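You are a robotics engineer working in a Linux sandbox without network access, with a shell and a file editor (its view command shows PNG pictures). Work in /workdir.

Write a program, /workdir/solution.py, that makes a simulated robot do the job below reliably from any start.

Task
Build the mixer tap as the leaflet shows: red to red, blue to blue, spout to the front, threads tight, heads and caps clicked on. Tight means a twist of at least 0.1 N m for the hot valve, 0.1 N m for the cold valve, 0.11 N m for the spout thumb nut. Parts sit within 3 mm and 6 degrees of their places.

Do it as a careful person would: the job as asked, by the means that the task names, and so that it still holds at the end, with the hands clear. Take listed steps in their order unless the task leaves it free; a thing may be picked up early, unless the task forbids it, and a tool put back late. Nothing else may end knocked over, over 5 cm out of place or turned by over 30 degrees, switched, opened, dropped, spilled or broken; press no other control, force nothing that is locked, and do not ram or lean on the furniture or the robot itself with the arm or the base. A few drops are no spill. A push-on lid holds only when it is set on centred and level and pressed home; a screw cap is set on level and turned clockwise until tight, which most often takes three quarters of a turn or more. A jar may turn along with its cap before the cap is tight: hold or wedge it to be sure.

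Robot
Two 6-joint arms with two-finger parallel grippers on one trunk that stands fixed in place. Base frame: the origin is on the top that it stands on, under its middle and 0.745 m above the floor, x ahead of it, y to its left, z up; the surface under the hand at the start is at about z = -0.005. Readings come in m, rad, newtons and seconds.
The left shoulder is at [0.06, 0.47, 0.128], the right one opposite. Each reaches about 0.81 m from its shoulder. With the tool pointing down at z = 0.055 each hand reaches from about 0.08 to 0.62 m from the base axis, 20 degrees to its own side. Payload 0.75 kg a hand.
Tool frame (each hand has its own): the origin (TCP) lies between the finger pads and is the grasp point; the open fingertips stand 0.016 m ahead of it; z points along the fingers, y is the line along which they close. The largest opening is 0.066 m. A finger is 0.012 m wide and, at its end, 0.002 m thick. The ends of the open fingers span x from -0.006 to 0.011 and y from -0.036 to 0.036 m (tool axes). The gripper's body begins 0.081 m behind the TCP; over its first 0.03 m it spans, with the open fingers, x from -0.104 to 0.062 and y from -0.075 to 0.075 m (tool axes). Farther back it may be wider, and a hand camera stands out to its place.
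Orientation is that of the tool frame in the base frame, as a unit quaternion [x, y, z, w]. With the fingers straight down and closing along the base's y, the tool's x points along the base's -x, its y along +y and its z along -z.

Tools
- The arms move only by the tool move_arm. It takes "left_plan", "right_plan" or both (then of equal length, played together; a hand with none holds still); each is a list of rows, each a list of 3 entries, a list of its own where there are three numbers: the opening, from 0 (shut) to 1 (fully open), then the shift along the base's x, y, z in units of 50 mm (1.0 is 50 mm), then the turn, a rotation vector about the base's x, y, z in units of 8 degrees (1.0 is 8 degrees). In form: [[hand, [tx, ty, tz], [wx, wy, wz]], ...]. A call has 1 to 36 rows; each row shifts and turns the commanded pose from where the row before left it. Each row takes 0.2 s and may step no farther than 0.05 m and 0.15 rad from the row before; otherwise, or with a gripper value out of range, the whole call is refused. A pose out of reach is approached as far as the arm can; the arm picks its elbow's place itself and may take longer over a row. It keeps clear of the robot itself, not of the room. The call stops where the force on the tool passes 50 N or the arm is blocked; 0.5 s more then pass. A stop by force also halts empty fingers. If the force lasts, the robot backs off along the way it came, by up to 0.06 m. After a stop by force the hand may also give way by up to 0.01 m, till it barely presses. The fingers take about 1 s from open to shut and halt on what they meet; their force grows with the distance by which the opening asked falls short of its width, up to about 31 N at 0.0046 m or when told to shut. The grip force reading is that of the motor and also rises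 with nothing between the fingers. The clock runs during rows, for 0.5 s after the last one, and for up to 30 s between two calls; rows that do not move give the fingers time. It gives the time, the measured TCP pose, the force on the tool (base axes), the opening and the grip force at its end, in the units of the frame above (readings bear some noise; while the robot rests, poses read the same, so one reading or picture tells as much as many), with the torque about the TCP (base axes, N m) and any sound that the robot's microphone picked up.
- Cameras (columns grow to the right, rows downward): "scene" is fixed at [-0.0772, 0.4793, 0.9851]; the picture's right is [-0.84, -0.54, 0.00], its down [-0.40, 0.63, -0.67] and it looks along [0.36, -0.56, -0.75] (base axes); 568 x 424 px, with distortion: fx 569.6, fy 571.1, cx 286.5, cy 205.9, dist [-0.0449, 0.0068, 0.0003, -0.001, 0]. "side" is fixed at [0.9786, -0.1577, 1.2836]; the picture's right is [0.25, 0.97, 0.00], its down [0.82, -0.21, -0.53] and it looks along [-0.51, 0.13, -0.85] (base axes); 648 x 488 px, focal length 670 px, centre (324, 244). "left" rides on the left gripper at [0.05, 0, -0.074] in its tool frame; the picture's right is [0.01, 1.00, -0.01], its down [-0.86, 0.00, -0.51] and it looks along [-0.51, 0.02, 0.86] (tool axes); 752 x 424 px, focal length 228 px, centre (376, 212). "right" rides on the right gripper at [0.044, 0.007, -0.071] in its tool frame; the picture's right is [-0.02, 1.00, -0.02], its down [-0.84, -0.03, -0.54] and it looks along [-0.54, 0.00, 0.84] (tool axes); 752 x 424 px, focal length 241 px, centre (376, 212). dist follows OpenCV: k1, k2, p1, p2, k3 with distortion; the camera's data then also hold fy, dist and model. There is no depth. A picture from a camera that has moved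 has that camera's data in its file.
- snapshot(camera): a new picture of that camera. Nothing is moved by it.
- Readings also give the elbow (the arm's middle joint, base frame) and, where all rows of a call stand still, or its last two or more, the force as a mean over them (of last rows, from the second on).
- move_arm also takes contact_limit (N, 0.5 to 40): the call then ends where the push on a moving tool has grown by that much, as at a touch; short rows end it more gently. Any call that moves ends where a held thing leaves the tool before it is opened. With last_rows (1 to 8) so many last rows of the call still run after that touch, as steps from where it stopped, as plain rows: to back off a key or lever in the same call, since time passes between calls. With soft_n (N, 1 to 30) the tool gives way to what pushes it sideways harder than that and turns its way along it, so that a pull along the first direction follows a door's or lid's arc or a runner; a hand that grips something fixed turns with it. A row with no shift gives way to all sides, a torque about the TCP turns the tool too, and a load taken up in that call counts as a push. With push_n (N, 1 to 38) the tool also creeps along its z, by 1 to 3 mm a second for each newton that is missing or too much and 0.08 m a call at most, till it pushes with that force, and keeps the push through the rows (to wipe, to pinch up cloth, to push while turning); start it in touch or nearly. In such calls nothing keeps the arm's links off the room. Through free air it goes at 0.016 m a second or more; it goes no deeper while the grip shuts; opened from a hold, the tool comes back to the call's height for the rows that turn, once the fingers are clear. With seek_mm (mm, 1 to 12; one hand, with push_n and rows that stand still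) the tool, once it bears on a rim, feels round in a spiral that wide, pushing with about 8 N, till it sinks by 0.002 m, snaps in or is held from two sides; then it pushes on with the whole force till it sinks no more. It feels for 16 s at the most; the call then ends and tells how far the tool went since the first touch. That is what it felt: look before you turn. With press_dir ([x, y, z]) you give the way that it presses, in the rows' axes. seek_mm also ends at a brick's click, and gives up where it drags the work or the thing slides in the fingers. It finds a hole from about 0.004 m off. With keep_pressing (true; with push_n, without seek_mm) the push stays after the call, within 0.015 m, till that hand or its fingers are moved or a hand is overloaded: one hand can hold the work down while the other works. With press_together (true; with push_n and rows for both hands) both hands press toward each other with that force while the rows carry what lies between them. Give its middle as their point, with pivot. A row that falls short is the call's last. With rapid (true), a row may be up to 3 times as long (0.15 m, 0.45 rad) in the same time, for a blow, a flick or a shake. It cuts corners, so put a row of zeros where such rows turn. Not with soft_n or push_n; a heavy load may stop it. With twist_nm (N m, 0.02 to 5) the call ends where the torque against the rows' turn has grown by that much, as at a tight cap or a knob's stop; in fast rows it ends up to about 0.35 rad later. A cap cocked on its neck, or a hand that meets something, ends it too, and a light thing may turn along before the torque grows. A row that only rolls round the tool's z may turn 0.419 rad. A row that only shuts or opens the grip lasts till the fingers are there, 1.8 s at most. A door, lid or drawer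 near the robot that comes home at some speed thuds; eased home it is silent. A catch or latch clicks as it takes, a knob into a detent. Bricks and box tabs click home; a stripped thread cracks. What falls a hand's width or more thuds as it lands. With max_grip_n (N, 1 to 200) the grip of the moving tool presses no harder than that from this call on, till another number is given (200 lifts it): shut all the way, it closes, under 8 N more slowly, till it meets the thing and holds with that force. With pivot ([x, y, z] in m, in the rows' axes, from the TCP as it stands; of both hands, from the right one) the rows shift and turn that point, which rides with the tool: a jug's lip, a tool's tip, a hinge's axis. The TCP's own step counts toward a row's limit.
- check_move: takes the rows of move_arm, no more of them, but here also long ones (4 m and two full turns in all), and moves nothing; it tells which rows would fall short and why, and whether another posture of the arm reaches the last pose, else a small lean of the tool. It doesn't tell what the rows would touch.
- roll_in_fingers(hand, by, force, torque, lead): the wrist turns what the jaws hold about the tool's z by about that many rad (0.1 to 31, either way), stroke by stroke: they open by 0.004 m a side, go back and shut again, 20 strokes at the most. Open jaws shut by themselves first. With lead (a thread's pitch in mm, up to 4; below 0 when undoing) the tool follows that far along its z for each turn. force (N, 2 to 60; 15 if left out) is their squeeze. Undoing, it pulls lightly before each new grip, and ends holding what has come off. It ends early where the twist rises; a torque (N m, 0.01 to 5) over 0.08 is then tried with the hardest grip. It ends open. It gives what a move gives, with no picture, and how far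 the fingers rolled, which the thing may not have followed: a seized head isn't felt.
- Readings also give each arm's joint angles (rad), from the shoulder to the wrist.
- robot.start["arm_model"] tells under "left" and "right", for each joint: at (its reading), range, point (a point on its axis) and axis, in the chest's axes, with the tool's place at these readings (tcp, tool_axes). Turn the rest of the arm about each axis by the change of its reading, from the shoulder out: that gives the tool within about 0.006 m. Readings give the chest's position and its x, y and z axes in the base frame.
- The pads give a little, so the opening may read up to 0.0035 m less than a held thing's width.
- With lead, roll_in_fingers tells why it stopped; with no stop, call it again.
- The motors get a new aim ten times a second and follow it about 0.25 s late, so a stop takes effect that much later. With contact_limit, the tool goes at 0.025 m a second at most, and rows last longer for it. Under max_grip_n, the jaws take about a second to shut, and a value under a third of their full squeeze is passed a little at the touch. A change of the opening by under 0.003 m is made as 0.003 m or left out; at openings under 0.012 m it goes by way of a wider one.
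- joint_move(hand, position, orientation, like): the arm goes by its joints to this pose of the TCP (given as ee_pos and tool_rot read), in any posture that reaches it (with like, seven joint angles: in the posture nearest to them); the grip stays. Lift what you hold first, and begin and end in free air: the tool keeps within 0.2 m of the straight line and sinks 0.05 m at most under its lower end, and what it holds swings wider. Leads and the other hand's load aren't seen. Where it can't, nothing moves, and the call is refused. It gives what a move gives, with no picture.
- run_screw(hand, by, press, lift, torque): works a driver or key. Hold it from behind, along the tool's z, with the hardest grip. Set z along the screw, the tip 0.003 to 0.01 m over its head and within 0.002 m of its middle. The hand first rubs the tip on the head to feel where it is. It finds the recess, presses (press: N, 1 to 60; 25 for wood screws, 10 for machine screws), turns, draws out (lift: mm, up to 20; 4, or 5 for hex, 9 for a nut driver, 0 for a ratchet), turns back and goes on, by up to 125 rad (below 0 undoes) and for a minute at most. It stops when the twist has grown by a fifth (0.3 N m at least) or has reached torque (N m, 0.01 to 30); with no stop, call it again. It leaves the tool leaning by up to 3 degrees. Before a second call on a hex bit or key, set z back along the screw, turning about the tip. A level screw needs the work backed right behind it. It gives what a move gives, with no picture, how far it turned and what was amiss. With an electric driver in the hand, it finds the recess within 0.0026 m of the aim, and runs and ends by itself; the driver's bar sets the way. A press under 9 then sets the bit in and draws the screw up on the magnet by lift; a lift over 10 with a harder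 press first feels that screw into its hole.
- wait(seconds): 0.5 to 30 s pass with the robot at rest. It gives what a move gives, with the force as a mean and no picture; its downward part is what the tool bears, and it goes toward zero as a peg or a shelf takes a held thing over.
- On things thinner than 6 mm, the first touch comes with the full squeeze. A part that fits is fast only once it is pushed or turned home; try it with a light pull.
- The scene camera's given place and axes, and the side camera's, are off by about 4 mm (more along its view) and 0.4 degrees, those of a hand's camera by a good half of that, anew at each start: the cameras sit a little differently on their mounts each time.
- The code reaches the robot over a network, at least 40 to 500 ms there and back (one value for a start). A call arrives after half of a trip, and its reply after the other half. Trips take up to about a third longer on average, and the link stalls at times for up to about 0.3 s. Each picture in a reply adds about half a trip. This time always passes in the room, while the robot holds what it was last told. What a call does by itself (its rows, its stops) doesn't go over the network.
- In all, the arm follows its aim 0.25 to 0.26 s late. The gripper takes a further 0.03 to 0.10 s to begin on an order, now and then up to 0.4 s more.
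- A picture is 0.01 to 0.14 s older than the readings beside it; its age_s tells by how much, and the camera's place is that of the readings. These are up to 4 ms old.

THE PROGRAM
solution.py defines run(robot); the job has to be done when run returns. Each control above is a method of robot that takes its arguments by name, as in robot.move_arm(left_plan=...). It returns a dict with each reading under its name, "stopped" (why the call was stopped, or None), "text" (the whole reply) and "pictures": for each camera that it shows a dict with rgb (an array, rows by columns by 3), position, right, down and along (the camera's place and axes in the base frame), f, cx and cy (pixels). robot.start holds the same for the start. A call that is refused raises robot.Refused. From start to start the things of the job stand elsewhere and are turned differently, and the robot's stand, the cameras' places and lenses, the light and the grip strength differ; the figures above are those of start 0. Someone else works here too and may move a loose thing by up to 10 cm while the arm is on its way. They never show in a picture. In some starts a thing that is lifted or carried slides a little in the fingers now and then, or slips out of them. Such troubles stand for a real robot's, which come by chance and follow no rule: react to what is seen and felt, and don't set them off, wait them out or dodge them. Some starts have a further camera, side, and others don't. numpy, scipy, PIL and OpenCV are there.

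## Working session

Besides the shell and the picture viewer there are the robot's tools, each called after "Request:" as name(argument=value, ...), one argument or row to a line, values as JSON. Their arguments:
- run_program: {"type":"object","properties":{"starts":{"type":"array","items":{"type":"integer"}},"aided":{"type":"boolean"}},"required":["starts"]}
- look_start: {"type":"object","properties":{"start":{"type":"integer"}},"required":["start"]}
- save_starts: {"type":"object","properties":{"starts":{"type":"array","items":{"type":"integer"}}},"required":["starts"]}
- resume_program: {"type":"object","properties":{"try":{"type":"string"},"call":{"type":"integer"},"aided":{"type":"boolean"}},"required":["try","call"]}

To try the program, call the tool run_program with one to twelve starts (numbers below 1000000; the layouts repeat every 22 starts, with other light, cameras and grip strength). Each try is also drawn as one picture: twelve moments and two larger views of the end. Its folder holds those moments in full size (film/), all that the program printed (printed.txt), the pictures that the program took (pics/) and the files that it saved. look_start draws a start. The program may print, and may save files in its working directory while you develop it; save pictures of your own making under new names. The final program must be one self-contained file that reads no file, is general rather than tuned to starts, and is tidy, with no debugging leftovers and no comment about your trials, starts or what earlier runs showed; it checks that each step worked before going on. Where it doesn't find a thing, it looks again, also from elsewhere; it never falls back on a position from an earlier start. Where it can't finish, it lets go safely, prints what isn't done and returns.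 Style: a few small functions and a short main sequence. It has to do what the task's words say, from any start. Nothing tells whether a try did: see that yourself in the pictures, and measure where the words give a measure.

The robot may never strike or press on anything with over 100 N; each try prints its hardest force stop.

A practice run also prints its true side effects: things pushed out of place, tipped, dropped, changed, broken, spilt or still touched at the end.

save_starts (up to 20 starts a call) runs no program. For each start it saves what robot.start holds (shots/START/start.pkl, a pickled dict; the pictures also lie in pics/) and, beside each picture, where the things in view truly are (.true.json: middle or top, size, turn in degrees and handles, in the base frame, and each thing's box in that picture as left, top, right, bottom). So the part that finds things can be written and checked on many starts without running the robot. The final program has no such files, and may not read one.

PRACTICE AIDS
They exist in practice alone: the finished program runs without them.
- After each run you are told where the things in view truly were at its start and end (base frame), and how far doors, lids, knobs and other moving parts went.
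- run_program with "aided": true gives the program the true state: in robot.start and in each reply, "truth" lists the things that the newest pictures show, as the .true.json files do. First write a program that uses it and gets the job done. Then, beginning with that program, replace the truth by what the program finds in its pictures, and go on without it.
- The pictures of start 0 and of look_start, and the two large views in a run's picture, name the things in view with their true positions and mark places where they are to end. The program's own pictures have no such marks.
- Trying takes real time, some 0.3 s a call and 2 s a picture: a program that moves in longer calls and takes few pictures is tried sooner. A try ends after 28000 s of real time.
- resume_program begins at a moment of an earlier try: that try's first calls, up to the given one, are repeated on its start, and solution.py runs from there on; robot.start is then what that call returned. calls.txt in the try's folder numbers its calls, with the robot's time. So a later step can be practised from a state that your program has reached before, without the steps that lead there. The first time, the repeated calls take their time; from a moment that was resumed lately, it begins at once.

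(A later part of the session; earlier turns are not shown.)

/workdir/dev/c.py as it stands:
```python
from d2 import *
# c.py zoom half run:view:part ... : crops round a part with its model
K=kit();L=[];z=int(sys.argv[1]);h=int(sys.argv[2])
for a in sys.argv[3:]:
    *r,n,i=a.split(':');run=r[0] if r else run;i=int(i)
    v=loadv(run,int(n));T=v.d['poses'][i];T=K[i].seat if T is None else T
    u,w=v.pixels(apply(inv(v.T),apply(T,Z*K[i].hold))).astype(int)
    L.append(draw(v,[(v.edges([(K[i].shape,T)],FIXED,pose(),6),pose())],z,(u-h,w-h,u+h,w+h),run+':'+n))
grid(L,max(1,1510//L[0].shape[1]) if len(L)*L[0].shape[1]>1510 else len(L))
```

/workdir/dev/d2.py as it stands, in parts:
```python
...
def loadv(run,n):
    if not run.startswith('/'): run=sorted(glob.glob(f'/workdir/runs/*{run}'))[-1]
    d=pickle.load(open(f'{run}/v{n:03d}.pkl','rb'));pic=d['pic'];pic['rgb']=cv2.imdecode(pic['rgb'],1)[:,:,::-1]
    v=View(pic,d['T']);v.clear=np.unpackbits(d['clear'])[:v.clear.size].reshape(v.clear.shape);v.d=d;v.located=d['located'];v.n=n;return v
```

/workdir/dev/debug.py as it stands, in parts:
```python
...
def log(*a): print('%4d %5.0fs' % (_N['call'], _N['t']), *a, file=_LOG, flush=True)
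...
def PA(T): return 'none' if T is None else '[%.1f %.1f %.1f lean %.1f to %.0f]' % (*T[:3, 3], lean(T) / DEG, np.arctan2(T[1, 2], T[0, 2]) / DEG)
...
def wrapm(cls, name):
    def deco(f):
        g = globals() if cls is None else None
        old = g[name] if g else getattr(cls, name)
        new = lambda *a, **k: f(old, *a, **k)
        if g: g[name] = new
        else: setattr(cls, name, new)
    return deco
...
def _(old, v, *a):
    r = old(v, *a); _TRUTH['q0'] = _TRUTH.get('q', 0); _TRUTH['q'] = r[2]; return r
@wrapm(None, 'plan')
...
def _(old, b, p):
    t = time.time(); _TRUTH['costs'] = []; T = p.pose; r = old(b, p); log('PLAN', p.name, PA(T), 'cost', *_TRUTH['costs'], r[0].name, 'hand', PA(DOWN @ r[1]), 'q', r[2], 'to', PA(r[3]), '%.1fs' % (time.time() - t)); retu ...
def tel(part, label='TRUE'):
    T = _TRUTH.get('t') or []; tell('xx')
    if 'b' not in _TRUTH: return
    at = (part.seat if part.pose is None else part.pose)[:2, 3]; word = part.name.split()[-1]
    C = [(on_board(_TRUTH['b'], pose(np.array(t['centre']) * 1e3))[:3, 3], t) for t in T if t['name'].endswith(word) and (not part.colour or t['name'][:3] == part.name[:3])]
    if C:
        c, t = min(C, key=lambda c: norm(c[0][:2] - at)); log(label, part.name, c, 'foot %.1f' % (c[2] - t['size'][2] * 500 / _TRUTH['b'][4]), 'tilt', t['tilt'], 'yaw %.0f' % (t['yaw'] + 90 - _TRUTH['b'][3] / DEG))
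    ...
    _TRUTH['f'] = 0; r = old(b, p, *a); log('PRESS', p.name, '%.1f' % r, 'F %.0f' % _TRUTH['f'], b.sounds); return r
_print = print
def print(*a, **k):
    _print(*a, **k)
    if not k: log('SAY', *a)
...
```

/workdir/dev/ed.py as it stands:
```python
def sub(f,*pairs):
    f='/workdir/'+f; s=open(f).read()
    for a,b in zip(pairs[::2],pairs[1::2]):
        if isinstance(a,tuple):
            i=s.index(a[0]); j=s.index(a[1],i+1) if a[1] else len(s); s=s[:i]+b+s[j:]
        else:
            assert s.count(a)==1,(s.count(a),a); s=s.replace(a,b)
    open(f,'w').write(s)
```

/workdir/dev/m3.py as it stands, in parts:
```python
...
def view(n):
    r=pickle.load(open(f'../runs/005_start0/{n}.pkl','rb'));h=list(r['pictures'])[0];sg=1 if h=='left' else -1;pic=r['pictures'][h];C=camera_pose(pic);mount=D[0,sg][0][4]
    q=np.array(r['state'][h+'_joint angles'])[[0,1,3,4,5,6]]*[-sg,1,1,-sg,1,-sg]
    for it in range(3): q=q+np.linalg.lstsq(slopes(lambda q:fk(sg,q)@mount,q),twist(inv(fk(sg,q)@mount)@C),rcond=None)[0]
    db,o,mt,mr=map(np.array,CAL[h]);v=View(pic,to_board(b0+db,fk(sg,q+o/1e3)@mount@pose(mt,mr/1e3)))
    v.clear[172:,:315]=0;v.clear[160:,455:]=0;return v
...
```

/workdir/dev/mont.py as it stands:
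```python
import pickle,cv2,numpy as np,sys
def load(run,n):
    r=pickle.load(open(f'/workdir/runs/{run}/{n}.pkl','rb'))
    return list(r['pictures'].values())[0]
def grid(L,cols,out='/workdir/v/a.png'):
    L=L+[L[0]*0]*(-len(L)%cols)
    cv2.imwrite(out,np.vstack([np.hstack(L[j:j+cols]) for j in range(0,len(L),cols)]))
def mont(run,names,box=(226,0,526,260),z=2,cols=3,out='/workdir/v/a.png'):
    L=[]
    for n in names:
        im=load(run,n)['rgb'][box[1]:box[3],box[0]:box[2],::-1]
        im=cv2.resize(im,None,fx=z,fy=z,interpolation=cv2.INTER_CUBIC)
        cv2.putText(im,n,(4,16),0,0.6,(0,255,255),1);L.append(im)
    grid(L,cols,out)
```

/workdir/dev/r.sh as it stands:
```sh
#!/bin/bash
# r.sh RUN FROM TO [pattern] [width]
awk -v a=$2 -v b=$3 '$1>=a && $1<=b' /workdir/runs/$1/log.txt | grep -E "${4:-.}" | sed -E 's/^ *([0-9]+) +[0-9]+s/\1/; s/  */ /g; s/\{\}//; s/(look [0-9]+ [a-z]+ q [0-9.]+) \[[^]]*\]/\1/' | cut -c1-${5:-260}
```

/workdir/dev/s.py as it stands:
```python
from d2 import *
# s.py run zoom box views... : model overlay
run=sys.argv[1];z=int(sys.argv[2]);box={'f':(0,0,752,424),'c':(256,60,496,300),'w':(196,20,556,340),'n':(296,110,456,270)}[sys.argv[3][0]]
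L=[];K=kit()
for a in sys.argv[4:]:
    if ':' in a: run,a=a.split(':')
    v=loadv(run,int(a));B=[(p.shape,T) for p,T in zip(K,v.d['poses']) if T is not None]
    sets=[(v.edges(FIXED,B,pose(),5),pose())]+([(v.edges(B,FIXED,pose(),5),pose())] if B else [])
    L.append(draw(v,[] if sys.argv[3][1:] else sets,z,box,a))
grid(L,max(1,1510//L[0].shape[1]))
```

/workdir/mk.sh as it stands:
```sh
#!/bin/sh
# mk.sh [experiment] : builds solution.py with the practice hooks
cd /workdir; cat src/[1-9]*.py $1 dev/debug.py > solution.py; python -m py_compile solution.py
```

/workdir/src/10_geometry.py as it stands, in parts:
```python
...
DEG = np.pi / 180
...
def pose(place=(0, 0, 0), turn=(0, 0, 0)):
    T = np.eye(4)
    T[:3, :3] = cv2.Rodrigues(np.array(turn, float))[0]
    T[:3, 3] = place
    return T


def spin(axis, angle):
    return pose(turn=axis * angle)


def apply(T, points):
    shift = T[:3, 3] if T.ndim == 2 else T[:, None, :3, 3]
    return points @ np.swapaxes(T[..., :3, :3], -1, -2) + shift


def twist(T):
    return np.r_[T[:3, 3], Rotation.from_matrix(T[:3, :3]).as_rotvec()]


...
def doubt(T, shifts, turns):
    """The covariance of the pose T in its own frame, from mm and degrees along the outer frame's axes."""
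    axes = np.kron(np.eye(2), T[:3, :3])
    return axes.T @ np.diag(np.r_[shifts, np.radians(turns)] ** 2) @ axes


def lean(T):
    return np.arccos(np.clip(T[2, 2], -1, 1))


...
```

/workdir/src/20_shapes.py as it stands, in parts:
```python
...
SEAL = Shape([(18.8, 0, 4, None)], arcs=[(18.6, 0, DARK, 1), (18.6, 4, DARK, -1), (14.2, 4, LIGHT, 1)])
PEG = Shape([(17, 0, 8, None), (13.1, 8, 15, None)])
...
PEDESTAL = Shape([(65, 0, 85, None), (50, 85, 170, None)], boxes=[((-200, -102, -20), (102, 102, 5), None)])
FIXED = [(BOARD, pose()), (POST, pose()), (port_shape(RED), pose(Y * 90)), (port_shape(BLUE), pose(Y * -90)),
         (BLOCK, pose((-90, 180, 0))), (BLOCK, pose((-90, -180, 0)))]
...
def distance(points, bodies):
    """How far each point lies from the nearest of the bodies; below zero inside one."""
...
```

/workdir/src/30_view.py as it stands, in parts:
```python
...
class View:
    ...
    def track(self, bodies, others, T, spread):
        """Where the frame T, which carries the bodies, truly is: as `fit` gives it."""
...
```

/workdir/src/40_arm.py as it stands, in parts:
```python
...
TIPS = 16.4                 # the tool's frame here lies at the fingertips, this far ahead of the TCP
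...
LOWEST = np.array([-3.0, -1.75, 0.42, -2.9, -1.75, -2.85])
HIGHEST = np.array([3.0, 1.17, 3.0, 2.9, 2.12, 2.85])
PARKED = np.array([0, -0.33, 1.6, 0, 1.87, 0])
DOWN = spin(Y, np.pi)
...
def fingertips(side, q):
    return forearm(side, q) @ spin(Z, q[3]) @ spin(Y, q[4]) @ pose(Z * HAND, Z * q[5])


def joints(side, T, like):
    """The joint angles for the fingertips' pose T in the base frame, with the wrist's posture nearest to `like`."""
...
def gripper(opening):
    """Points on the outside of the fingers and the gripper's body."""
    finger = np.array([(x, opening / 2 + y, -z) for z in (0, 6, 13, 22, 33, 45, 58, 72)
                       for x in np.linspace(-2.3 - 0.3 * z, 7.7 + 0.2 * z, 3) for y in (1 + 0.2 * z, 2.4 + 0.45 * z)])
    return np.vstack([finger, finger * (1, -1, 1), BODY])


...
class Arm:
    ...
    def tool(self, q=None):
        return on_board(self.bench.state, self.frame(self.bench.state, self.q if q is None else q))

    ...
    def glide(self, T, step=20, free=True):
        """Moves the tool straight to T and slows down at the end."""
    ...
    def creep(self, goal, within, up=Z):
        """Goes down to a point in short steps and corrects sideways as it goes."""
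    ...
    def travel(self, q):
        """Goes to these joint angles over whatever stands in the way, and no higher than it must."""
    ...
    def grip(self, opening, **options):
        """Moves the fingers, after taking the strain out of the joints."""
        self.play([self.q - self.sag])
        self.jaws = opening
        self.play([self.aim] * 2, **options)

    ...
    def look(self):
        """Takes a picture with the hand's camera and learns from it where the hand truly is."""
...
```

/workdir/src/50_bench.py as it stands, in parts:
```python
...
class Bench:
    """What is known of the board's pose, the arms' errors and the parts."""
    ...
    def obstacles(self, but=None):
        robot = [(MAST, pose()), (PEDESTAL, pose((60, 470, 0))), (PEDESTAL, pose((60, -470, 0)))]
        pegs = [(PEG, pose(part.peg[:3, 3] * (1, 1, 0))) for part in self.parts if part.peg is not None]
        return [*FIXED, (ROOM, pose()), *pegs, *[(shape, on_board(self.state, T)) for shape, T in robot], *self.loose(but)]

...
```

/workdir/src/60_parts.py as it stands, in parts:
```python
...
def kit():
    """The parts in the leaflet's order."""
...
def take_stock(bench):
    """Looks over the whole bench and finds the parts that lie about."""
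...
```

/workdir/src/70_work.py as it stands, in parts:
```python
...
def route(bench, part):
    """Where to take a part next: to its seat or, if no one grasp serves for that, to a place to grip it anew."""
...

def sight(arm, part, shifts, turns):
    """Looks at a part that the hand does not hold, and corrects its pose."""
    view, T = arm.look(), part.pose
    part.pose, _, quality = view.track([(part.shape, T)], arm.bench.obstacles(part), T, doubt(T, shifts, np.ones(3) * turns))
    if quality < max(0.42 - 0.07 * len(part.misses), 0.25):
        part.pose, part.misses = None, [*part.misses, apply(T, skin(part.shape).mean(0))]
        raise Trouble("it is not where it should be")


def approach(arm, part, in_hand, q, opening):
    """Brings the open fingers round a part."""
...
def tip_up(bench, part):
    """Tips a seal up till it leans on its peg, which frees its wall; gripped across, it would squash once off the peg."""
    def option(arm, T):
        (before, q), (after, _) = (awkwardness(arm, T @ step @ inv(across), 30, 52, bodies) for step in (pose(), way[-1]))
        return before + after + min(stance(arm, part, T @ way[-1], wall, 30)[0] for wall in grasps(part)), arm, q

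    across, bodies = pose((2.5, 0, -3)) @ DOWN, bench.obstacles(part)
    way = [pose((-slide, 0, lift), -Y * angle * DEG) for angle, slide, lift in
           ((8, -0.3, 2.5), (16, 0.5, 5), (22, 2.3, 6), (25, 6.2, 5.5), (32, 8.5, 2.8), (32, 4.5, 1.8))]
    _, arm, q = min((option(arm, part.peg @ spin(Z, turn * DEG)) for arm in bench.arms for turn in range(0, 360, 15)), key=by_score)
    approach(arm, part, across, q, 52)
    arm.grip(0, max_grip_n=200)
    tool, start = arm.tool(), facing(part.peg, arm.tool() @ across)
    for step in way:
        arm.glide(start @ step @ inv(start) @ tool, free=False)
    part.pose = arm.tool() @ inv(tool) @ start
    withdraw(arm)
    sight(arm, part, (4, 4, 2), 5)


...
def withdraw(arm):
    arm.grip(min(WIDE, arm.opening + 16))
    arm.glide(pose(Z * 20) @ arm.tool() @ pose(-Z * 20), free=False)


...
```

```bash
cd /workdir/dev && python c.py 5 60 039_start14:11:0 34:1; python - <<'E'
from d2 import *
K=kit()
for n,i in ((11,0),(34,1)):
    v=loadv('039_start14',n);T=v.d['poses'][i];others=FIXED+[(PEG,pose(K[i].peg[:3,3]*(1,1,0)))]
    for k in range(6):
        f,_,q=v.track([(SEAL,T)],others,T,doubt(T,(4,4,2),(5,5,5)));print(n,f[:3,3],lean(f)/DEG,q)
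E
```

```text
11 [-99.26 104.16   9.78] 32.25481062259608 0.7971285311368531
11 [-98.94 103.92   9.53] 31.891730145706077 0.7767682318053641
11 [-100.09  104.25    9.39] 33.529659338219396 0.6048395058059021
11 [-98.96 103.91   9.55] 31.970791543061257 0.7858829874723489
11 [-101.84  104.57    9.66] 33.65448761450095 0.45828769637000466
11 [-98.79 103.67   9.26] 31.764691688986552 0.6979373239975053
34 [ -99.21 -108.9     8.06] 29.140593882659225 0.3831654915173285
34 [-100.88 -102.71    9.56] 17.566503154941206 0.4974115714609902
34 [ -99.57 -111.2     9.15] 33.25938522870199 0.43124324442824924
34 [-100.74 -108.57   11.59] 32.78163506862048 0.9117843635598827
34 [-100.75 -108.39   11.47] 33.02152296322352 0.9168061449385945
34 [-100.75 -108.38   11.48] 32.90219894303544 0.9188503324109415
```

View /workdir/v/a.png

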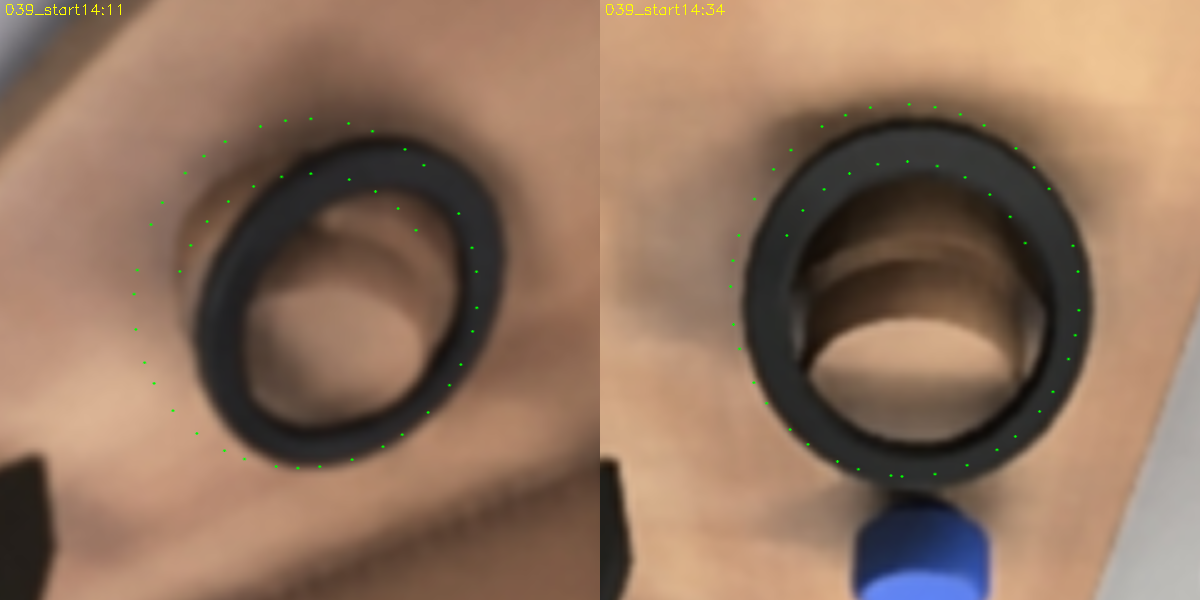

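```bash
cd /workdir/dev && python - <<'E'
from ed import sub
sub('src/70_work.py',
'''    view, T = arm.look(), part.pose
    part.pose, _, quality = view.track([(part.shape, T)], arm.bench.obstacles(part), T, doubt(T, shifts, np.ones(3) * turns))
''','''    view, T, others = arm.look(), part.pose, arm.bench.obstacles(part)
    fits = [view.track([(part.shape, T)], others, T, doubt(T, shifts, [turn] * 3)) for _ in range(1 + int(turn))]
    part.pose, _, quality = max(fits, key=itemgetter(2))
''','def sight(arm, part, shifts, turns):','def sight(arm, part, shifts, turn):',
'sight(arm, part, (4, 4, 2), 5)','sight(arm, part, (3, 3, 1.5), 7)')
sub('dev/debug.py',"""    T = p.pose
    try: return old(a, p, *r)
    finally: log('  sight', PA(T), '->', PA(p.pose), 'q %.2f' % _TRUTH['q']""","""    T = p.pose
    try: return old(a, p, *r)
    finally: log('  sight', PA(T), '->', PA(p.pose), 'q %.2f' % max(_TRUTH['qs'][-1 - int(r[1]):])""",
"_TRUTH['q'] = r[2]; return r","_TRUTH['q'] = r[2]; _TRUTH.setdefault('qs', []).append(r[2]); return r",
"_print = print","""@wrapm(None, 'bearing_of')
def _(old, a, p):
    r = old(a, p); log('BEARING %.1f' % (r / DEG)); tel(p); return r
_print = print""")
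E
cd ..; ./mk.sh
```

```text
(no output)
```

Request:
run_program(
  starts=[1,12,14,15,11,17],
  aided=true,
)

```text
start 1: the program ran to its end; ended at 2121 s after 1565 calls; force stops 0; side effects: none; picture: runs/040_start1/film.png
truly, at the start (base frame, m): valve seal middle [0.095, 0.063, 0.013], turned 101.0 degrees; valve shroud middle [0.197, 0.138, 0.014], turned -42.0 degrees; valve seal middle [0.101, -0.141, 0.013], turned -89.0 degrees; valve shroud middle [0.181, -0.205, 0.014], turned -106.0 degrees; spout bearing middle [0.156, -0.302, 0.014], turned 94.0 degrees; swivel spout middle [0.301, -0.038, 0.034], turned 2.0 degrees; hot valve middle [0.125, 0.257, 0.016], turned 110.0 degrees; hot tap head middle [0.272, 0.123, 0.019], turned 130.0 degrees; hot index cap middle [0.095, -0.02, 0.011], turned -120.0 degrees; cold valve middle [0.313, -0.352, 0.007], turned -47.0 degrees; cold tap head middle [0.273, -0.237, 0.019], turned 99.0 degrees; cold index cap middle [0.099, -0.071, 0.011], turned -60.0 degrees; spout thumb nut middle [0.099, -0.321, 0.012], turned 27.0 degrees
truly, at the end (base frame, m): valve seal middle [0.222, 0.068, 0.1], turned -20.0 degrees; valve shroud middle [0.221, 0.068, 0.115], turned -153.0 degrees; valve seal middle [0.217, -0.114, 0.1], turned -153.0 degrees; valve shroud middle [0.218, -0.114, 0.115], turned -33.0 degrees; spout bearing middle [0.22, -0.023, 0.096], turned 92.0 degrees; swivel spout middle [0.148, -0.02, 0.13], turned -92.0 degrees; hot valve middle [0.221, 0.069, 0.118], turned -61.0 degrees; hot tap head middle [0.221, 0.069, 0.142], turned 56.0 degrees; hot index cap middle [0.221, 0.069, 0.161], turned -150.0 degrees; cold valve middle [0.217, -0.114, 0.118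], turned -16.0 degrees; cold tap head middle [0.217, -0.114, 0.142], turned 120.0 degrees; cold index cap middle [0.217, -0.114, 0.161], turned -62.0 degrees; spout thumb nut middle [0.219, -0.023, 0.148], turned 89.0 degrees
hot cap: the fingers missed it
The tap is built.

start 12: the program ran to its end; ended at 773 s after 632 calls; force stops 0; side effects: none; picture: runs/040_start12/film.png
truly, at the start (base frame, m): valve seal middle [0.268, 0.025, 0.022], turned 76.0 degrees; valve shroud middle [0.456, -0.247, 0.023], turned 105.0 degrees; valve seal middle [0.26, -0.18, 0.022], turned -107.0 degrees; valve shroud middle [0.365, -0.269, 0.023], turned -112.0 degrees; spout bearing middle [0.305, -0.348, 0.022], turned 96.0 degrees; swivel spout middle [0.469, -0.091, 0.043], turned -2.0 degrees; hot valve middle [0.322, 0.136, 0.024], turned -32.0 degrees; hot tap head middle [0.379, 0.081, 0.028], turned 126.0 degrees; hot index cap middle [0.265, -0.045, 0.019], turned 170.0 degrees; cold valve middle [0.17, -0.332, 0.012], turned -177.0 degrees; cold tap head middle [0.453, 0.057, 0.028], turned -98.0 degrees; cold index cap middle [0.255, -0.098, 0.019], turned -1.0 degrees; spout thumb nut middle [0.303, -0.225, 0.021], turned -81.0 degrees; mixer body middle [0.366, -0.082, 0.088], turned -92.0 degrees; mixer tap board middle [0.366, -0.082, 0.023], turned -92.0 degrees; pizza tray middle [0.271, 0.474, -0.12], turned -95.0 degrees
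truly, at the end (base frame, m): valve seal middle [0.37, 0.011, 0.11], turned -40.0 degrees; valve shroud middle [0.457, -0.247, 0.023], turned 105.0 degrees; valve seal middle [0.363, -0.172, 0.11], turned -77.0 degrees; valve shroud middle [0.365, -0.269, 0.023], turned -112.0 degrees; spout bearing middle [0.305, -0.347, 0.022], turned 96.0 degrees; swivel spout middle [0.469, -0.091, 0.043], turned -2.0 degrees; hot valve middle [0.37, 0.011, 0.127], turned 152.0 degrees; hot tap head middle [0.379, 0.082, 0.028], turned 126.0 degrees; hot index cap middle [0.265, -0.045, 0.019], turned 170.0 degrees; cold valve middle [0.17, -0.332, 0.012], turned -177.0 degrees; cold tap head middle [0.453, 0.057, 0.028], turned -98.0 degrees; cold index cap middle [0.255, -0.097, 0.019], turned -1.0 degrees; spout thumb nut middle [0.303, -0.224, 0.021], turned -81.0 degrees; pizza tray middle [0.271, 0.474, -0.12], turned -95.0 degrees
cold valve: the fingers missed it
cold valve: the fingers missed it
cold valve: the fingers missed it
cold valve: the fingers missed it
cold valve: the fingers missed it
cold valve: the fingers missed it
cold valve: the fingers missed it
cold valve: the fingers missed it
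Not done: cold valve, hot shroud, cold shroud, hot head, cold head, hot cap, cold cap, bearing, spout, thumb nut

start 14: the program ran to its end; ended at 471 s after 372 calls; force stops 0; side effects: none; picture: runs/040_start14/film.png
truly, at the start (base frame, m): valve seal middle [0.22, 0.04, 0.014], turned 109.0 degrees; valve shroud middle [0.384, 0.158, 0.015], turned 168.0 degrees; valve seal middle [0.243, -0.163, 0.014], turned 108.0 degrees; valve shroud middle [0.331, -0.252, 0.015], turned 158.0 degrees; spout bearing middle [0.314, -0.322, 0.014], turned 85.0 degrees; swivel spout middle [0.436, -0.042, 0.035], turned 7.0 degrees; hot valve middle [0.248, 0.191, 0.016], turned -64.0 degrees; hot tap head middle [0.34, 0.105, 0.02], turned 21.0 degrees; hot index cap middle [0.232, -0.038, 0.011], turned -102.0 degrees; cold valve middle [0.166, -0.275, 0.004], turned -107.0 degrees; cold tap head middle [0.441, -0.225, 0.02], turned -152.0 degrees; cold index cap middle [0.236, -0.113, 0.011], turned -70.0 degrees; spout thumb nut middle [0.248, -0.321, 0.013], turned 111.0 degrees; mixer body middle [0.334, -0.049, 0.08], turned -83.0 degrees
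truly, at the end (base frame, m): valve seal middle [0.323, 0.042, 0.102], turned -172.0 degrees; valve shroud middle [0.384, 0.158, 0.015], turned 168.0 degrees; valve seal middle [0.244, -0.164, 0.014], turned 107.0 degrees; valve shroud middle [0.332, -0.253, 0.015], turned 158.0 degrees; spout bearing middle [0.315, -0.322, 0.014], turned 85.0 degrees; swivel spout middle [0.436, -0.042, 0.035], turned 7.0 degrees; hot valve middle [0.248, 0.19, 0.016], turned -65.0 degrees; hot tap head middle [0.34, 0.105, 0.02], turned 21.0 degrees; hot index cap middle [0.233, -0.038, 0.011], turned -102.0 degrees; cold valve middle [0.166, -0.275, 0.004], turned -107.0 degrees; cold tap head middle [0.441, -0.225, 0.02], turned -152.0 degrees; cold index cap middle [0.236, -0.113, 0.011], turned -70.0 degrees; spout thumb nut middle [0.248, -0.321, 0.013], turned 111.0 degrees
cold seal: the fingers missed it
cold seal: the fingers missed it
cold seal: the fingers missed it
cold seal: the fingers missed it
cold seal: the fingers missed it
cold seal: the fingers missed it
cold seal: the fingers missed it
cold seal: the fingers missed it
Not done: cold seal, hot valve, cold valve, hot shroud, cold shroud, hot head, cold head, hot cap, cold cap, bearing, spout, thumb nut

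start 15: the program ran to its end; ended at 2010 s after 1457 calls; force stops 0; side effects: none; picture: runs/040_start15/film.png
truly, at the start (base frame, m): valve seal middle [0.115, 0.074, 0.016], turned -121.0 degrees; valve shroud middle [0.288, 0.117, 0.017], turned 80.0 degrees; valve seal middle [0.096, -0.115, 0.016], turned -108.0 degrees; valve shroud middle [0.209, -0.254, 0.017], turned -168.0 degrees; spout bearing middle [0.128, -0.274, 0.016], turned 68.0 degrees; swivel spout middle [0.296, -0.045, 0.036], turned -6.0 degrees; hot valve middle [0.22, 0.238, 0.018], turned 96.0 degrees; hot tap head middle [0.282, -0.212, 0.022], turned 37.0 degrees; hot index cap middle [0.11, 0.02, 0.014], turned 179.0 degrees; cold valve middle [0.037, -0.222, 0.01], turned 128.0 degrees; cold tap head middle [0.255, 0.168, 0.022], turned -98.0 degrees; cold index cap middle [0.13, -0.019, 0.014], turned -127.0 degrees; spout thumb nut middle [0.259, -0.322, 0.015], turned -144.0 degrees; mixer tap leaflet middle [0.446, -0.099, 0.128], turned -96.0 degrees; mixer body middle [0.201, -0.03, 0.078], turned -96.0 degrees
truly, at the end (base frame, m): valve seal middle [0.208, 0.055, 0.098], turned 123.0 degrees; valve shroud middle [0.208, 0.056, 0.112], turned 35.0 degrees; valve seal middle [0.19, -0.116, 0.098], turned -170.0 degrees; valve shroud middle [0.19, -0.115, 0.112], turned -152.0 degrees; spout bearing middle [0.2, -0.031, 0.094], turned 67.0 degrees; swivel spout middle [0.133, -0.021, 0.126], turned -98.0 degrees; hot valve middle [0.208, 0.055, 0.114], turned -93.0 degrees; hot tap head middle [0.208, 0.055, 0.138], turned -68.0 degrees; hot index cap middle [0.208, 0.055, 0.155], turned 60.0 degrees; cold valve middle [0.19, -0.116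, 0.114], turned -48.0 degrees; cold tap head middle [0.19, -0.116, 0.138], turned -8.0 degrees; cold index cap middle [0.19, -0.116, 0.155], turned 174.0 degrees; spout thumb nut middle [0.199, -0.031, 0.143], turned -3.0 degrees
The tap is built.

start 11: the program ran to its end; ended at 1157 s after 889 calls; force stops 0; side effects: none; picture: runs/040_start11/film.png
truly, at the start (base frame, m): valve seal middle [0.163, 0.037, 0.017], turned -97.0 degrees; valve shroud middle [0.33, 0.115, 0.018], turned 86.0 degrees; valve seal middle [0.169, -0.17, 0.017], turned 84.0 degrees; valve shroud middle [0.234, -0.246, 0.018], turned -156.0 degrees; spout bearing middle [0.226, -0.336, 0.017], turned 87.0 degrees; swivel spout middle [0.374, -0.066, 0.038], turned 2.0 degrees; hot valve middle [0.152, 0.168, 0.019], turned -175.0 degrees; hot tap head middle [0.361, 0.064, 0.023], turned -24.0 degrees; hot index cap middle [0.166, -0.018, 0.014], turned 59.0 degrees; cold valve middle [0.198, -0.427, 0.007], turned -112.0 degrees; cold tap head middle [0.381, -0.236, 0.023], turned 9.0 degrees; cold index cap middle [0.18, -0.118, 0.014], turned -87.0 degrees; spout thumb nut middle [0.388, -0.313, 0.016], turned -148.0 degrees
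truly, at the end (base frame, m): valve seal middle [0.267, 0.031, 0.106], turned -47.0 degrees; valve shroud middle [0.317, 0.099, 0.018], turned 90.0 degrees; valve seal middle [0.272, -0.154, 0.106], turned 110.0 degrees; valve shroud middle [0.233, -0.244, 0.018], turned -156.0 degrees; spout bearing middle [0.225, -0.334, 0.017], turned 87.0 degrees; swivel spout middle [0.373, -0.064, 0.038], turned 2.0 degrees; hot valve middle [0.267, 0.032, 0.123], turned -8.0 degrees; hot tap head middle [0.361, 0.066, 0.023], turned -24.0 degrees; hot index cap middle [0.165, -0.017, 0.014], turned 59.0 degrees; cold valve middle [0.198, -0.427, 0.007], turned -112.0 degrees; cold tap head middle [0.38, -0.234, 0.023], turned 9.0 degrees; cold index cap middle [0.18, -0.116, 0.014], turned -87.0 degrees; spout thumb nut middle [0.388, -0.311, 0.016], turned -148.0 degrees
hot valve: it does not go in
hot valve: it does not go in
cold valve: the fingers missed it
cold valve: the fingers missed it
cold valve: the fingers missed it
cold valve: the fingers missed it
cold valve: the fingers missed it
cold valve: the fingers missed it
cold valve: the fingers missed it
cold valve: the fingers missed it
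Not done: cold valve, hot shroud, cold shroud, hot head, cold head, hot cap, cold cap, bearing, spout, thumb nut

start 17: the program ran to its end; ended at 2248 s after 1611 calls; force stops 0; side effects: none; picture: runs/040_start17/film.png
truly, at the start (base frame, m): valve seal middle [0.175, 0.08, 0.016], turned -64.0 degrees; valve shroud middle [0.255, 0.159, 0.017], turned -172.0 degrees; valve seal middle [0.195, -0.119, 0.016], turned 94.0 degrees; valve shroud middle [0.303, -0.218, 0.017], turned 49.0 degrees; spout bearing middle [0.263, -0.275, 0.017], turned -69.0 degrees; swivel spout middle [0.385, -0.003, 0.037], turned 6.0 degrees; hot valve middle [0.199, 0.212, 0.019], turned 99.0 degrees; hot tap head middle [0.364, 0.131, 0.022], turned 74.0 degrees; hot index cap middle [0.177, -0.071, 0.014], turned 54.0 degrees; cold valve middle [0.328, -0.316, 0.011], turned 130.0 degrees; cold tap head middle [0.397, -0.152, 0.022], turned -175.0 degrees; cold index cap middle [0.181, 0.033, 0.014], turned 140.0 degrees; spout thumb nut middle [0.431, -0.262, 0.015], turned 150.0 degrees; mixer body middle [0.285, -0.008, 0.082], turned -84.0 degrees; mixer tap board middle [0.285, -0.009, 0.017], turned -84.0 degrees
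truly, at the end (base frame, m): valve seal middle [0.275, 0.08, 0.103], turned -94.0 degrees; valve shroud middle [0.275, 0.082, 0.117], turned 98.0 degrees; valve seal middle [0.294, -0.098, 0.103], turned 109.0 degrees; valve shroud middle [0.293, -0.099, 0.117], turned 48.0 degrees; spout bearing middle [0.285, -0.009, 0.098], turned -56.0 degrees; swivel spout middle [0.214, -0.015, 0.132], turned -85.0 degrees; hot valve middle [0.275, 0.081, 0.12], turned 86.0 degrees; hot tap head middle [0.275, 0.081, 0.144], turned 73.0 degrees; hot index cap middle [0.275, 0.081, 0.163], turned 53.0 degrees; cold valve middle [0.293, -0.099, 0.12], turned -168.0 degrees; cold tap head middle [0.293, -0.099, 0.144], turned -174.0 degrees; cold index cap middle [0.293, -0.099, 0.163], turned 126.0 degrees; spout thumb nut middle [0.284, -0.009, 0.15], turned -45.0 degrees
cold seal: the fingers missed it
cold seal: it is not where it should be
cold seal: the fingers missed it
The tap is built.
```

```bash
cd /workdir; dev/r.sh 040_start12 0 2000 'cold valve|creep|grip|!' 190 | grep -A17 -m1 'PLAN cold valve'; echo; dev/r.sh 040_start11 0 2000 'cold valve|creep|grip|!' 190 | grep -A9 -m1 'PLAN cold valve'; echo;  dev/r.sh 040_start14 0 2000 'cold seal|creep|grip|!' 190 | grep -A22 -m1 'PLAN cold seal'
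```

```text
495 PLAN cold valve [-196.6 -227.3 6.3 lean 102.4 to -61] cost 3.8 right hand [22.6 0.0 1.6 lean 80.0 to 180] q [ 0.5 -0.3 2.8 0.6 0.8 -2. ] to [0.0 -90.0 88.4 lean 0.0 to 0] 0.7s
501 sight [-196.6 -227.3 6.3 lean 102.4 to -61] -> [-197.1 -227.1 7.9 lean 104.1 to -61] q 0.61 cold valve
502 ! move_arm ["right hand out of reach, approached as far as the arm can: row 1 (row 1: the arm would meet the robot's body; short by 0.003 m and 0.0 rad)"]
503 sight [-197.1 -227.1 7.9 lean 104.1 to -61] -> [-196.8 -227.3 8.8 lean 105.0 to -62] q 0.66 cold valve
504 ! move_arm ["right hand out of reach, approached as far as the arm can: row 3 (row 3: the arm would meet the robot's body; short by 0.005 m and 0.0 rad)"]
507 creep 5.4 -7.1 30.4 | 4.4 -5.8 27.7 | 4.3 -5.7 27.7 | 4.3 -5.7 27.7
509 grip 0.0 {'max_grip_n': 200} -> 0.0 20.7 tool [-182.9 -249.6 25.7] scale 1.022
509 TRUE cold valve [-183. -252.1 0.9] foot -29.0 tilt 105 yaw -85
509 SAY cold valve: the fingers missed it
511 grip 16.0  -> 16.0 0.0 tool [-183.3 -249.7 25.4] scale 1.022
514 grip 66.0  -> 65.4 0.0 tool [-174.7 -240.3 63.4] scale 1.022
515 sight [-196.8 -227.3 8.8 lean 105.0 to -62] -> [-196.5 -228.1 10.0 lean 105.7 to -61] q 0.71 cold valve
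515 PLAN cold valve [-196.5 -228.1 10.0 lean 105.7 to -61] cost 4.1 right hand [22.6 0.0 1.6 lean 80.0 to 180] q [ 0.4 -0.3 2.8 0.6 0.8 -2.1] to [0.0 -90.0 88.4 lean 0.0 to 0] 0.7s
518 sight [-196.5 -228.1 10.0 lean 105.7 to -61] -> [-196.6 -227.7 10.0 lean 106.4 to -62] q 0.70 cold valve
519 ! move_arm ["right hand out of reach, approached as far as the arm can: row 1 (row 1: the arm would meet the robot's body; short by 0.011 m and 0.0 rad)"]
520 sight [-196.6 -227.7 10.0 lean 106.4 to -62] -> [-196.7 -227.7 10.0 lean 106.7 to -61] q 0.71 cold valve
524 creep 5.8 -13.0 33.7 | 5.8 -13.0 33.7 | 5.8 -13.0 33.7 | 5.8 -13.0 33.7
526 grip 0.0 {'max_grip_n': 200} -> 0.0 21.0 tool [-181.9 -256.8 31.8] scale 1.022

750 PLAN cold valve [-99.2 -329.4 8.2 lean 105.0 to -47] cost 4.3 right hand [23.0 0.0 6.0 lean 90.0 to 180] q [ 0.1 -0.3 2.7 0.2 1. -2.5] to [0.0 -90.0 88.4 lean 0.0 to 0] 0.9s
756 sight [-99.2 -329.4 8.2 lean 105.0 to -47] -> [-96.8 -325.2 9.3 lean 104.2 to -47] q 0.62 cold valve
757 ! move_arm ["right hand out of reach, approached as far as the arm can: row 1 (row 1: the arm would meet the robot's body; short by 0.017 m and 0.017 rad)"]
758 sight [-96.8 -325.2 9.3 lean 104.2 to -47] -> [-96.9 -325.3 9.6 lean 104.4 to -47] q 0.62 cold valve
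762 creep 7.5 -6.6 41.5 | 6.6 -4.9 40.1 | 6.6 -4.9 40.1 | 6.6 -4.9 40.1
764 grip 0.0 {'max_grip_n': 200} -> 0.0 22.3 tool [ -76. -345.4 37.9] scale 1.033
764 TRUE cold valve [ -74.8 -352.3 0.8] foot -29.1 tilt 104 yaw -23
764 SAY cold valve: the fingers missed it
766 grip 16.0  -> 16.0 0.1 tool [ -75.8 -345.3 37.8] scale 1.033
769 grip 66.0  -> 65.7 0.1 tool [ -60.6 -340. 68.5] scale 1.033

172 PLAN cold seal [-100.4 -106.3 11.9 lean 28.3 to -90] cost 5.7 right hand [-2.5 -16.6 -0.2 lean 0.0 to -135] q [0.9 0.1 2.3 0.6 0.6 0.1] to [0.0 -90.0 97.8 lean 0.0 to 0] 0.1s
176 sight [-100.4 -106.3 11.9 lean 28.3 to -90] -> [-100.7 -105.1 11.8 lean 31.8 to -87] q 0.86 cold seal
178 sight [-100.7 -105.1 11.8 lean 31.8 to -87] -> [-100.5 -105.3 11.6 lean 32.5 to -86] q 0.83 cold seal
182 creep -0.1 -4.1 5.8 | -0.5 -3.1 2.8 | 0.4 -1.2 0.7 | -0.4 0.1 0.2
184 grip 7.7  -> 7.6 0.0 tool [-98.7 -90.6 21.1] scale 1.017
189 creep 0.1 -1.3 2.1 | 2.9 -0.1 2.2 | 1.0 -1.1 1.3 | 0.0 -0.5 0.4 | -2.0 -0.4 -1.5 | -1.4 0.4 -0.8
191 grip 0.0 {'max_grip_n': 200} -> 0.0 22.7 tool [-100.3 -89.1 17.9] scale 1.017
191 TRUE cold seal [-100.7 -105.9 12.6] foot 10.6 tilt 33 yaw 192
191 SAY cold seal: the fingers missed it
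193 grip 16.0  -> 15.6 0.1 tool [-100.3 -88.3 18.7] scale 1.017
196 grip 66.0  -> 65.6 0.0 tool [-99.7 -99.2 56. ] scale 1.017
197 sight [-100.5 -105.3 11.6 lean 32.5 to -86] -> [-100.0 -102.7 12.1 lean 23.5 to -85] q 0.71 cold seal
197 PLAN cold seal [-100.0 -102.7 12.1 lean 23.5 to -85] cost 5.5 right hand [-2.5 -16.6 -0.2 lean 0.0 to -135] q [0.9 0.1 2.2 0.4 0.7 0.3] to [0.0 -90.0 97.8 lean 0.0 to 0] 0.1s
200 sight [-100.0 -102.7 12.1 lean 23.5 to -85] -> [-100.5 -102.6 12.6 lean 21.4 to -85] q 0.76 cold seal
202 sight [-100.5 -102.6 12.6 lean 21.4 to -85] -> [-100.3 -102.7 12.6 lean 20.7 to -84] q 0.74 cold seal
206 creep 0.6 -2.5 7.2 | 2.0 -0.5 5.8 | 0.1 -1.0 2.2 | 0.4 0.0 0.3
208 grip 7.7  -> 8.6 0.0 tool [-98.4 -87.7 18.3] scale 1.017
209 creep 0.1 -0.9 2.3 | 0.9 -0.0 0.4
211 grip 0.0 {'max_grip_n': 200} -> 0.0 26.1 tool [-97.9 -87. 16.4] scale 1.017
211 TRUE cold seal [-100.4 -103. 13.6] foot 11.6 tilt 16 yaw 198
211 SAY cold seal: the fingers missed it
213 grip 16.0  -> 15.6 0.1 tool [-97.9 -86. 17. ] scale 1.017
216 grip 66.0  -> 65.6 0.1 tool [-97.9 -94.7 56.4] scale 1.017
```

```bash
cd /workdir/dev; ./r.sh 040_start14 170 220 look 100; python - <<'E'
from d2 import *
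for run in sorted(glob.glob('/workdir/runs/039*')+glob.glob('/workdir/runs/040*')):
    d=loadv(run,9).d;e=loadv(run,30).d;print(run[-11:],d['state'][17:20],e['state'][17:20],d['state'][35:38],e['state'][35:38])
np.set_printoptions(precision=0)
for run,calls in (('040_start12',(507,524,541,560)),('040_start11',(762,779,796))):
    f=open('/workdir/runs/%s/ck.pkl'%run,'rb')
    while True:
        c=pickle.load(f)
        if c[0] in calls:
            a=c[3][1];g=gripper(a['opening']);T=fingertips(-1,a['q']);P=apply(T,g);D=distance(P,[(PEDESTAL,pose((60,-470,0)))])
            print(run,c[0],(a['q']*100).round(),T[:3,3]-(60,-470,0),T[:3,0]*100,T[:3,2]*100,D.min().round(),g[D.argmin()],P[D.argmin()]-(60,-470,0))
        if c[0]>=max(calls): break
E
python s.py 040_start14 3 c 27 28 30 31
```

```text
172 look 26 right q 0.77 tool [ -99.2 -110.4 48. ]
176 look 27 right q 0.63 tool [ -97.8 -108. 72. ]
178 look 28 right q 0.67 tool [ -96.2 -101.3 40.5]
197 look 29 right q 0.66 tool [-99.4 -99.4 56. ]
200 look 30 right q 0.68 tool [ -98.7 -101.8 71.7]
202 look 31 right q 0.55 tool [-97.7 -95.9 39.3]
217 look 32 right q 0.64 tool [-98.1 -94.8 56.8]
220 look 33 right q 0.69 tool [-100.6 -98.2 61. ]
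/039_start1 [ 1.47  0.25 -2.63] [ 1.69  0.21 -2.61] [-1.32  1.36 -1.82] [-1.31  1.37 -1.82]
039_start10 [-0.94  0.12  3.67] [-0.86  0.19  3.61] [-2.03 -1.95 -4.8 ] [-1.83 -1.81 -5.04]
039_start12 [-0.9  -1.82 -3.74] [-0.84 -1.86 -3.78] [-0.29  1.79 -2.36] [-0.28  1.79 -2.36]
039_start14 [-0.1  -0.95  2.73] [-0.24 -0.93  2.78] [-1.52  1.73 -1.07] [-1.43  1.79 -1.1 ]
039_start15 [-0.16 -0.02 -1.52] [-0.27 -0.16 -1.47] [-0.48  2.52  0.28] [-0.49  2.48  0.29]
/039_start9 [-1.28  1.82 -3.38] [-1.25  1.83 -3.36] [0.87 0.06 2.2 ] [0.95 0.08 2.09]
/040_start1 [ 1.58  0.28 -2.74] [ 1.71  0.18 -2.61] [-1.36  1.36 -1.89] [-1.33  1.58 -2.16]
040_start11 [ 0.78 -0.02  1.25] [ 0.65 -0.1   1.14] [-0.43  1.53  0.97] [-0.3   1.51  1.07]
040_start12 [-0.88 -1.56 -3.52] [-0.82 -1.62 -3.74] [ 0.11  1.67 -2.27] [ 0.08  1.65 -2.15]
040_start14 [ 0.31 -0.68  2.7 ] [ 0.36 -0.77  2.65] [-1.68  1.86 -1.2 ] [-1.66  1.98 -1.09]
040_start15 [ 0.09 -0.21 -1.37] [ 0.03 -0.31 -1.21] [-0.7   1.89  0.2 ] [-0.77  1.62  0.3 ]
040_start17 [-1.4   1.69  3.69] [-1.42  1.69  3.75] [-0.56  1.13 -1.98] [-0.49  1.02 -1.83]
040_start12 507 [  40.  -46.  271.   52.   95. -194.] [110. 142.  38.] [ 40. -82. -40.] [-15.  38. -91.] 29.0 [ 40.  75. -97.] [ 73.  40. 108.]
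040_start12 524 [  30.  -47.  270.   54.  103. -203.] [112. 134.  45.] [ 40. -81. -44.] [-17.  41. -90.] 31.0 [   6.   75. -135.] [ 70.  42. 161.]
040_start12 541 [  31.  -47.  270.   54.  101. -203.] [113. 135.  44.] [ 40. -81. -44.] [-16.  41. -90.] 31.0 [  23.   75. -135.] [ 76.  29. 152.]
040_start12 560 [  30.  -47.  270.   55.  102. -203.] [112. 136.  46.] [ 39. -80. -45.] [-16.  42. -89.] 31.0 [  23.   75. -135.] [ 76.  30. 154.]
040_start11 762 [   2.  -39.  259.   22.  116. -248.] [139.  46.  44.] [ 69. -66. -29.] [-21.  20. -96.] 26.0 [-45.  75. -97.] [ 76.   2. 150.]
040_start11 779 [   2.  -38.  259.   22.  117. -246.] [138.  46.  44.] [ 68. -67. -29.] [-22.  19. -96.] 27.0 [-45.  75. -97.] [ 76.   3. 151.]
040_start11 796 [   3.  -38.  259.   21.  116. -244.] [138.  46.  43.] [ 68. -68. -29.] [-21.  19. -96.] 26.0 [-45.  75. -97.] [ 76.   5. 150.]
```

View /workdir/v/a.png

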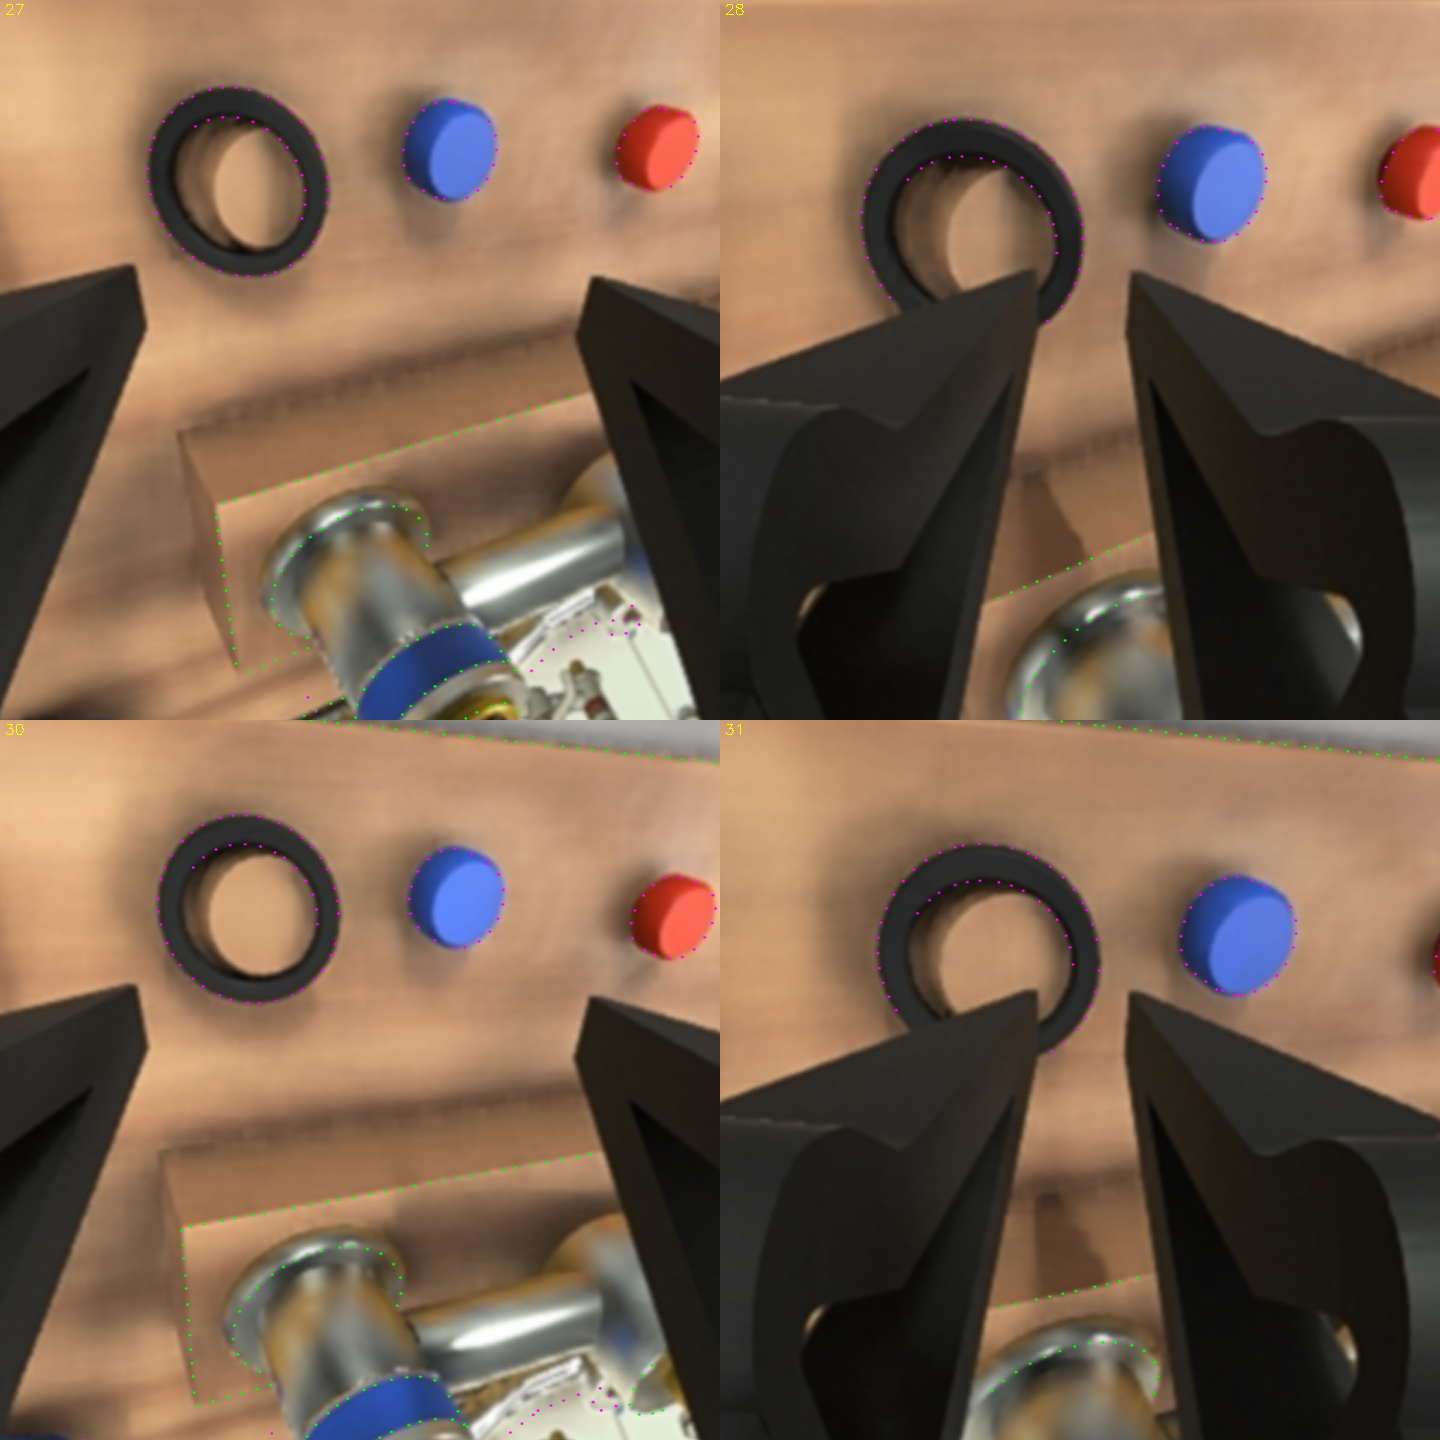

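```bash
cd /workdir; cat > dev/x4.py <<'E'
def probe(robot,bench):
    out=[];rng=np.random.default_rng(int(robot.start['left_ee_pos'][0]*1e4));arm=bench.arms[1]
    arm.travel(PARKED)
    while len(out)<150:
        c=np.array([(60,-470,0),(0,0,0)][len(out)%3==0]);a=rng.uniform(-1.2,1.7) if c[0] else rng.uniform(-1.6,0.6);r=rng.uniform(110,220) if c[0] else rng.uniform(70,170)
        T=pose(c+(r*np.cos(a),r*np.sin(a),rng.uniform(0,60)),np.r_[rng.normal(0,.25,2),0])@spin(Z,rng.uniform(-3.14,3.14))@DOWN
        q=joints(-1,T,PARKED)
        if (q<LOWEST).any() or (q>HIGHEST).any() or abs(q[4])<.3: continue
        rows=[];last=fingertips(-1,arm.aim)@pose(-Z*TIPS)
        for v in np.linspace(arm.aim,q,9)[1:]:
            U=fingertips(-1,v)@pose(-Z*TIPS);rows.append([0.5,((U-last)[:3,3]/50).tolist(),(twist(U@inv(last))[3:]/(8*DEG)).tolist()]);last=U
        out.append((q,robot.check_move(right_plan=rows)['text']))
    pickle.dump(out,open('probe.pkl','wb'))
def run(robot):
    bench = Bench(robot, kit())
    take_stock(bench)
    probe(robot._r,bench)
    for part in bench.parts[1::-1]:
        try:
            tip_up(bench,part)
            arm,in_hand,q,goal,rise=route(bench,part)
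            approach(arm,part,in_hand,q,part.gape);log('STAGES',part.name);arm.look();tel(part)
            arm.grip(part.width+3);arm.creep(apply(arm.tool(), Z * 2.5), 1.5, -arm.tool()[:3, 2]);arm.look();tel(part)
            arm.grip(0,max_grip_n=200);arm.look();tel(part)
            arm.glide(pose(Z*12)@arm.tool());arm.look();tel(part)
            withdraw(arm)
        except Trouble as t: print(t)
E
./mk.sh dev/x4.py
```

```text
(no output)
```

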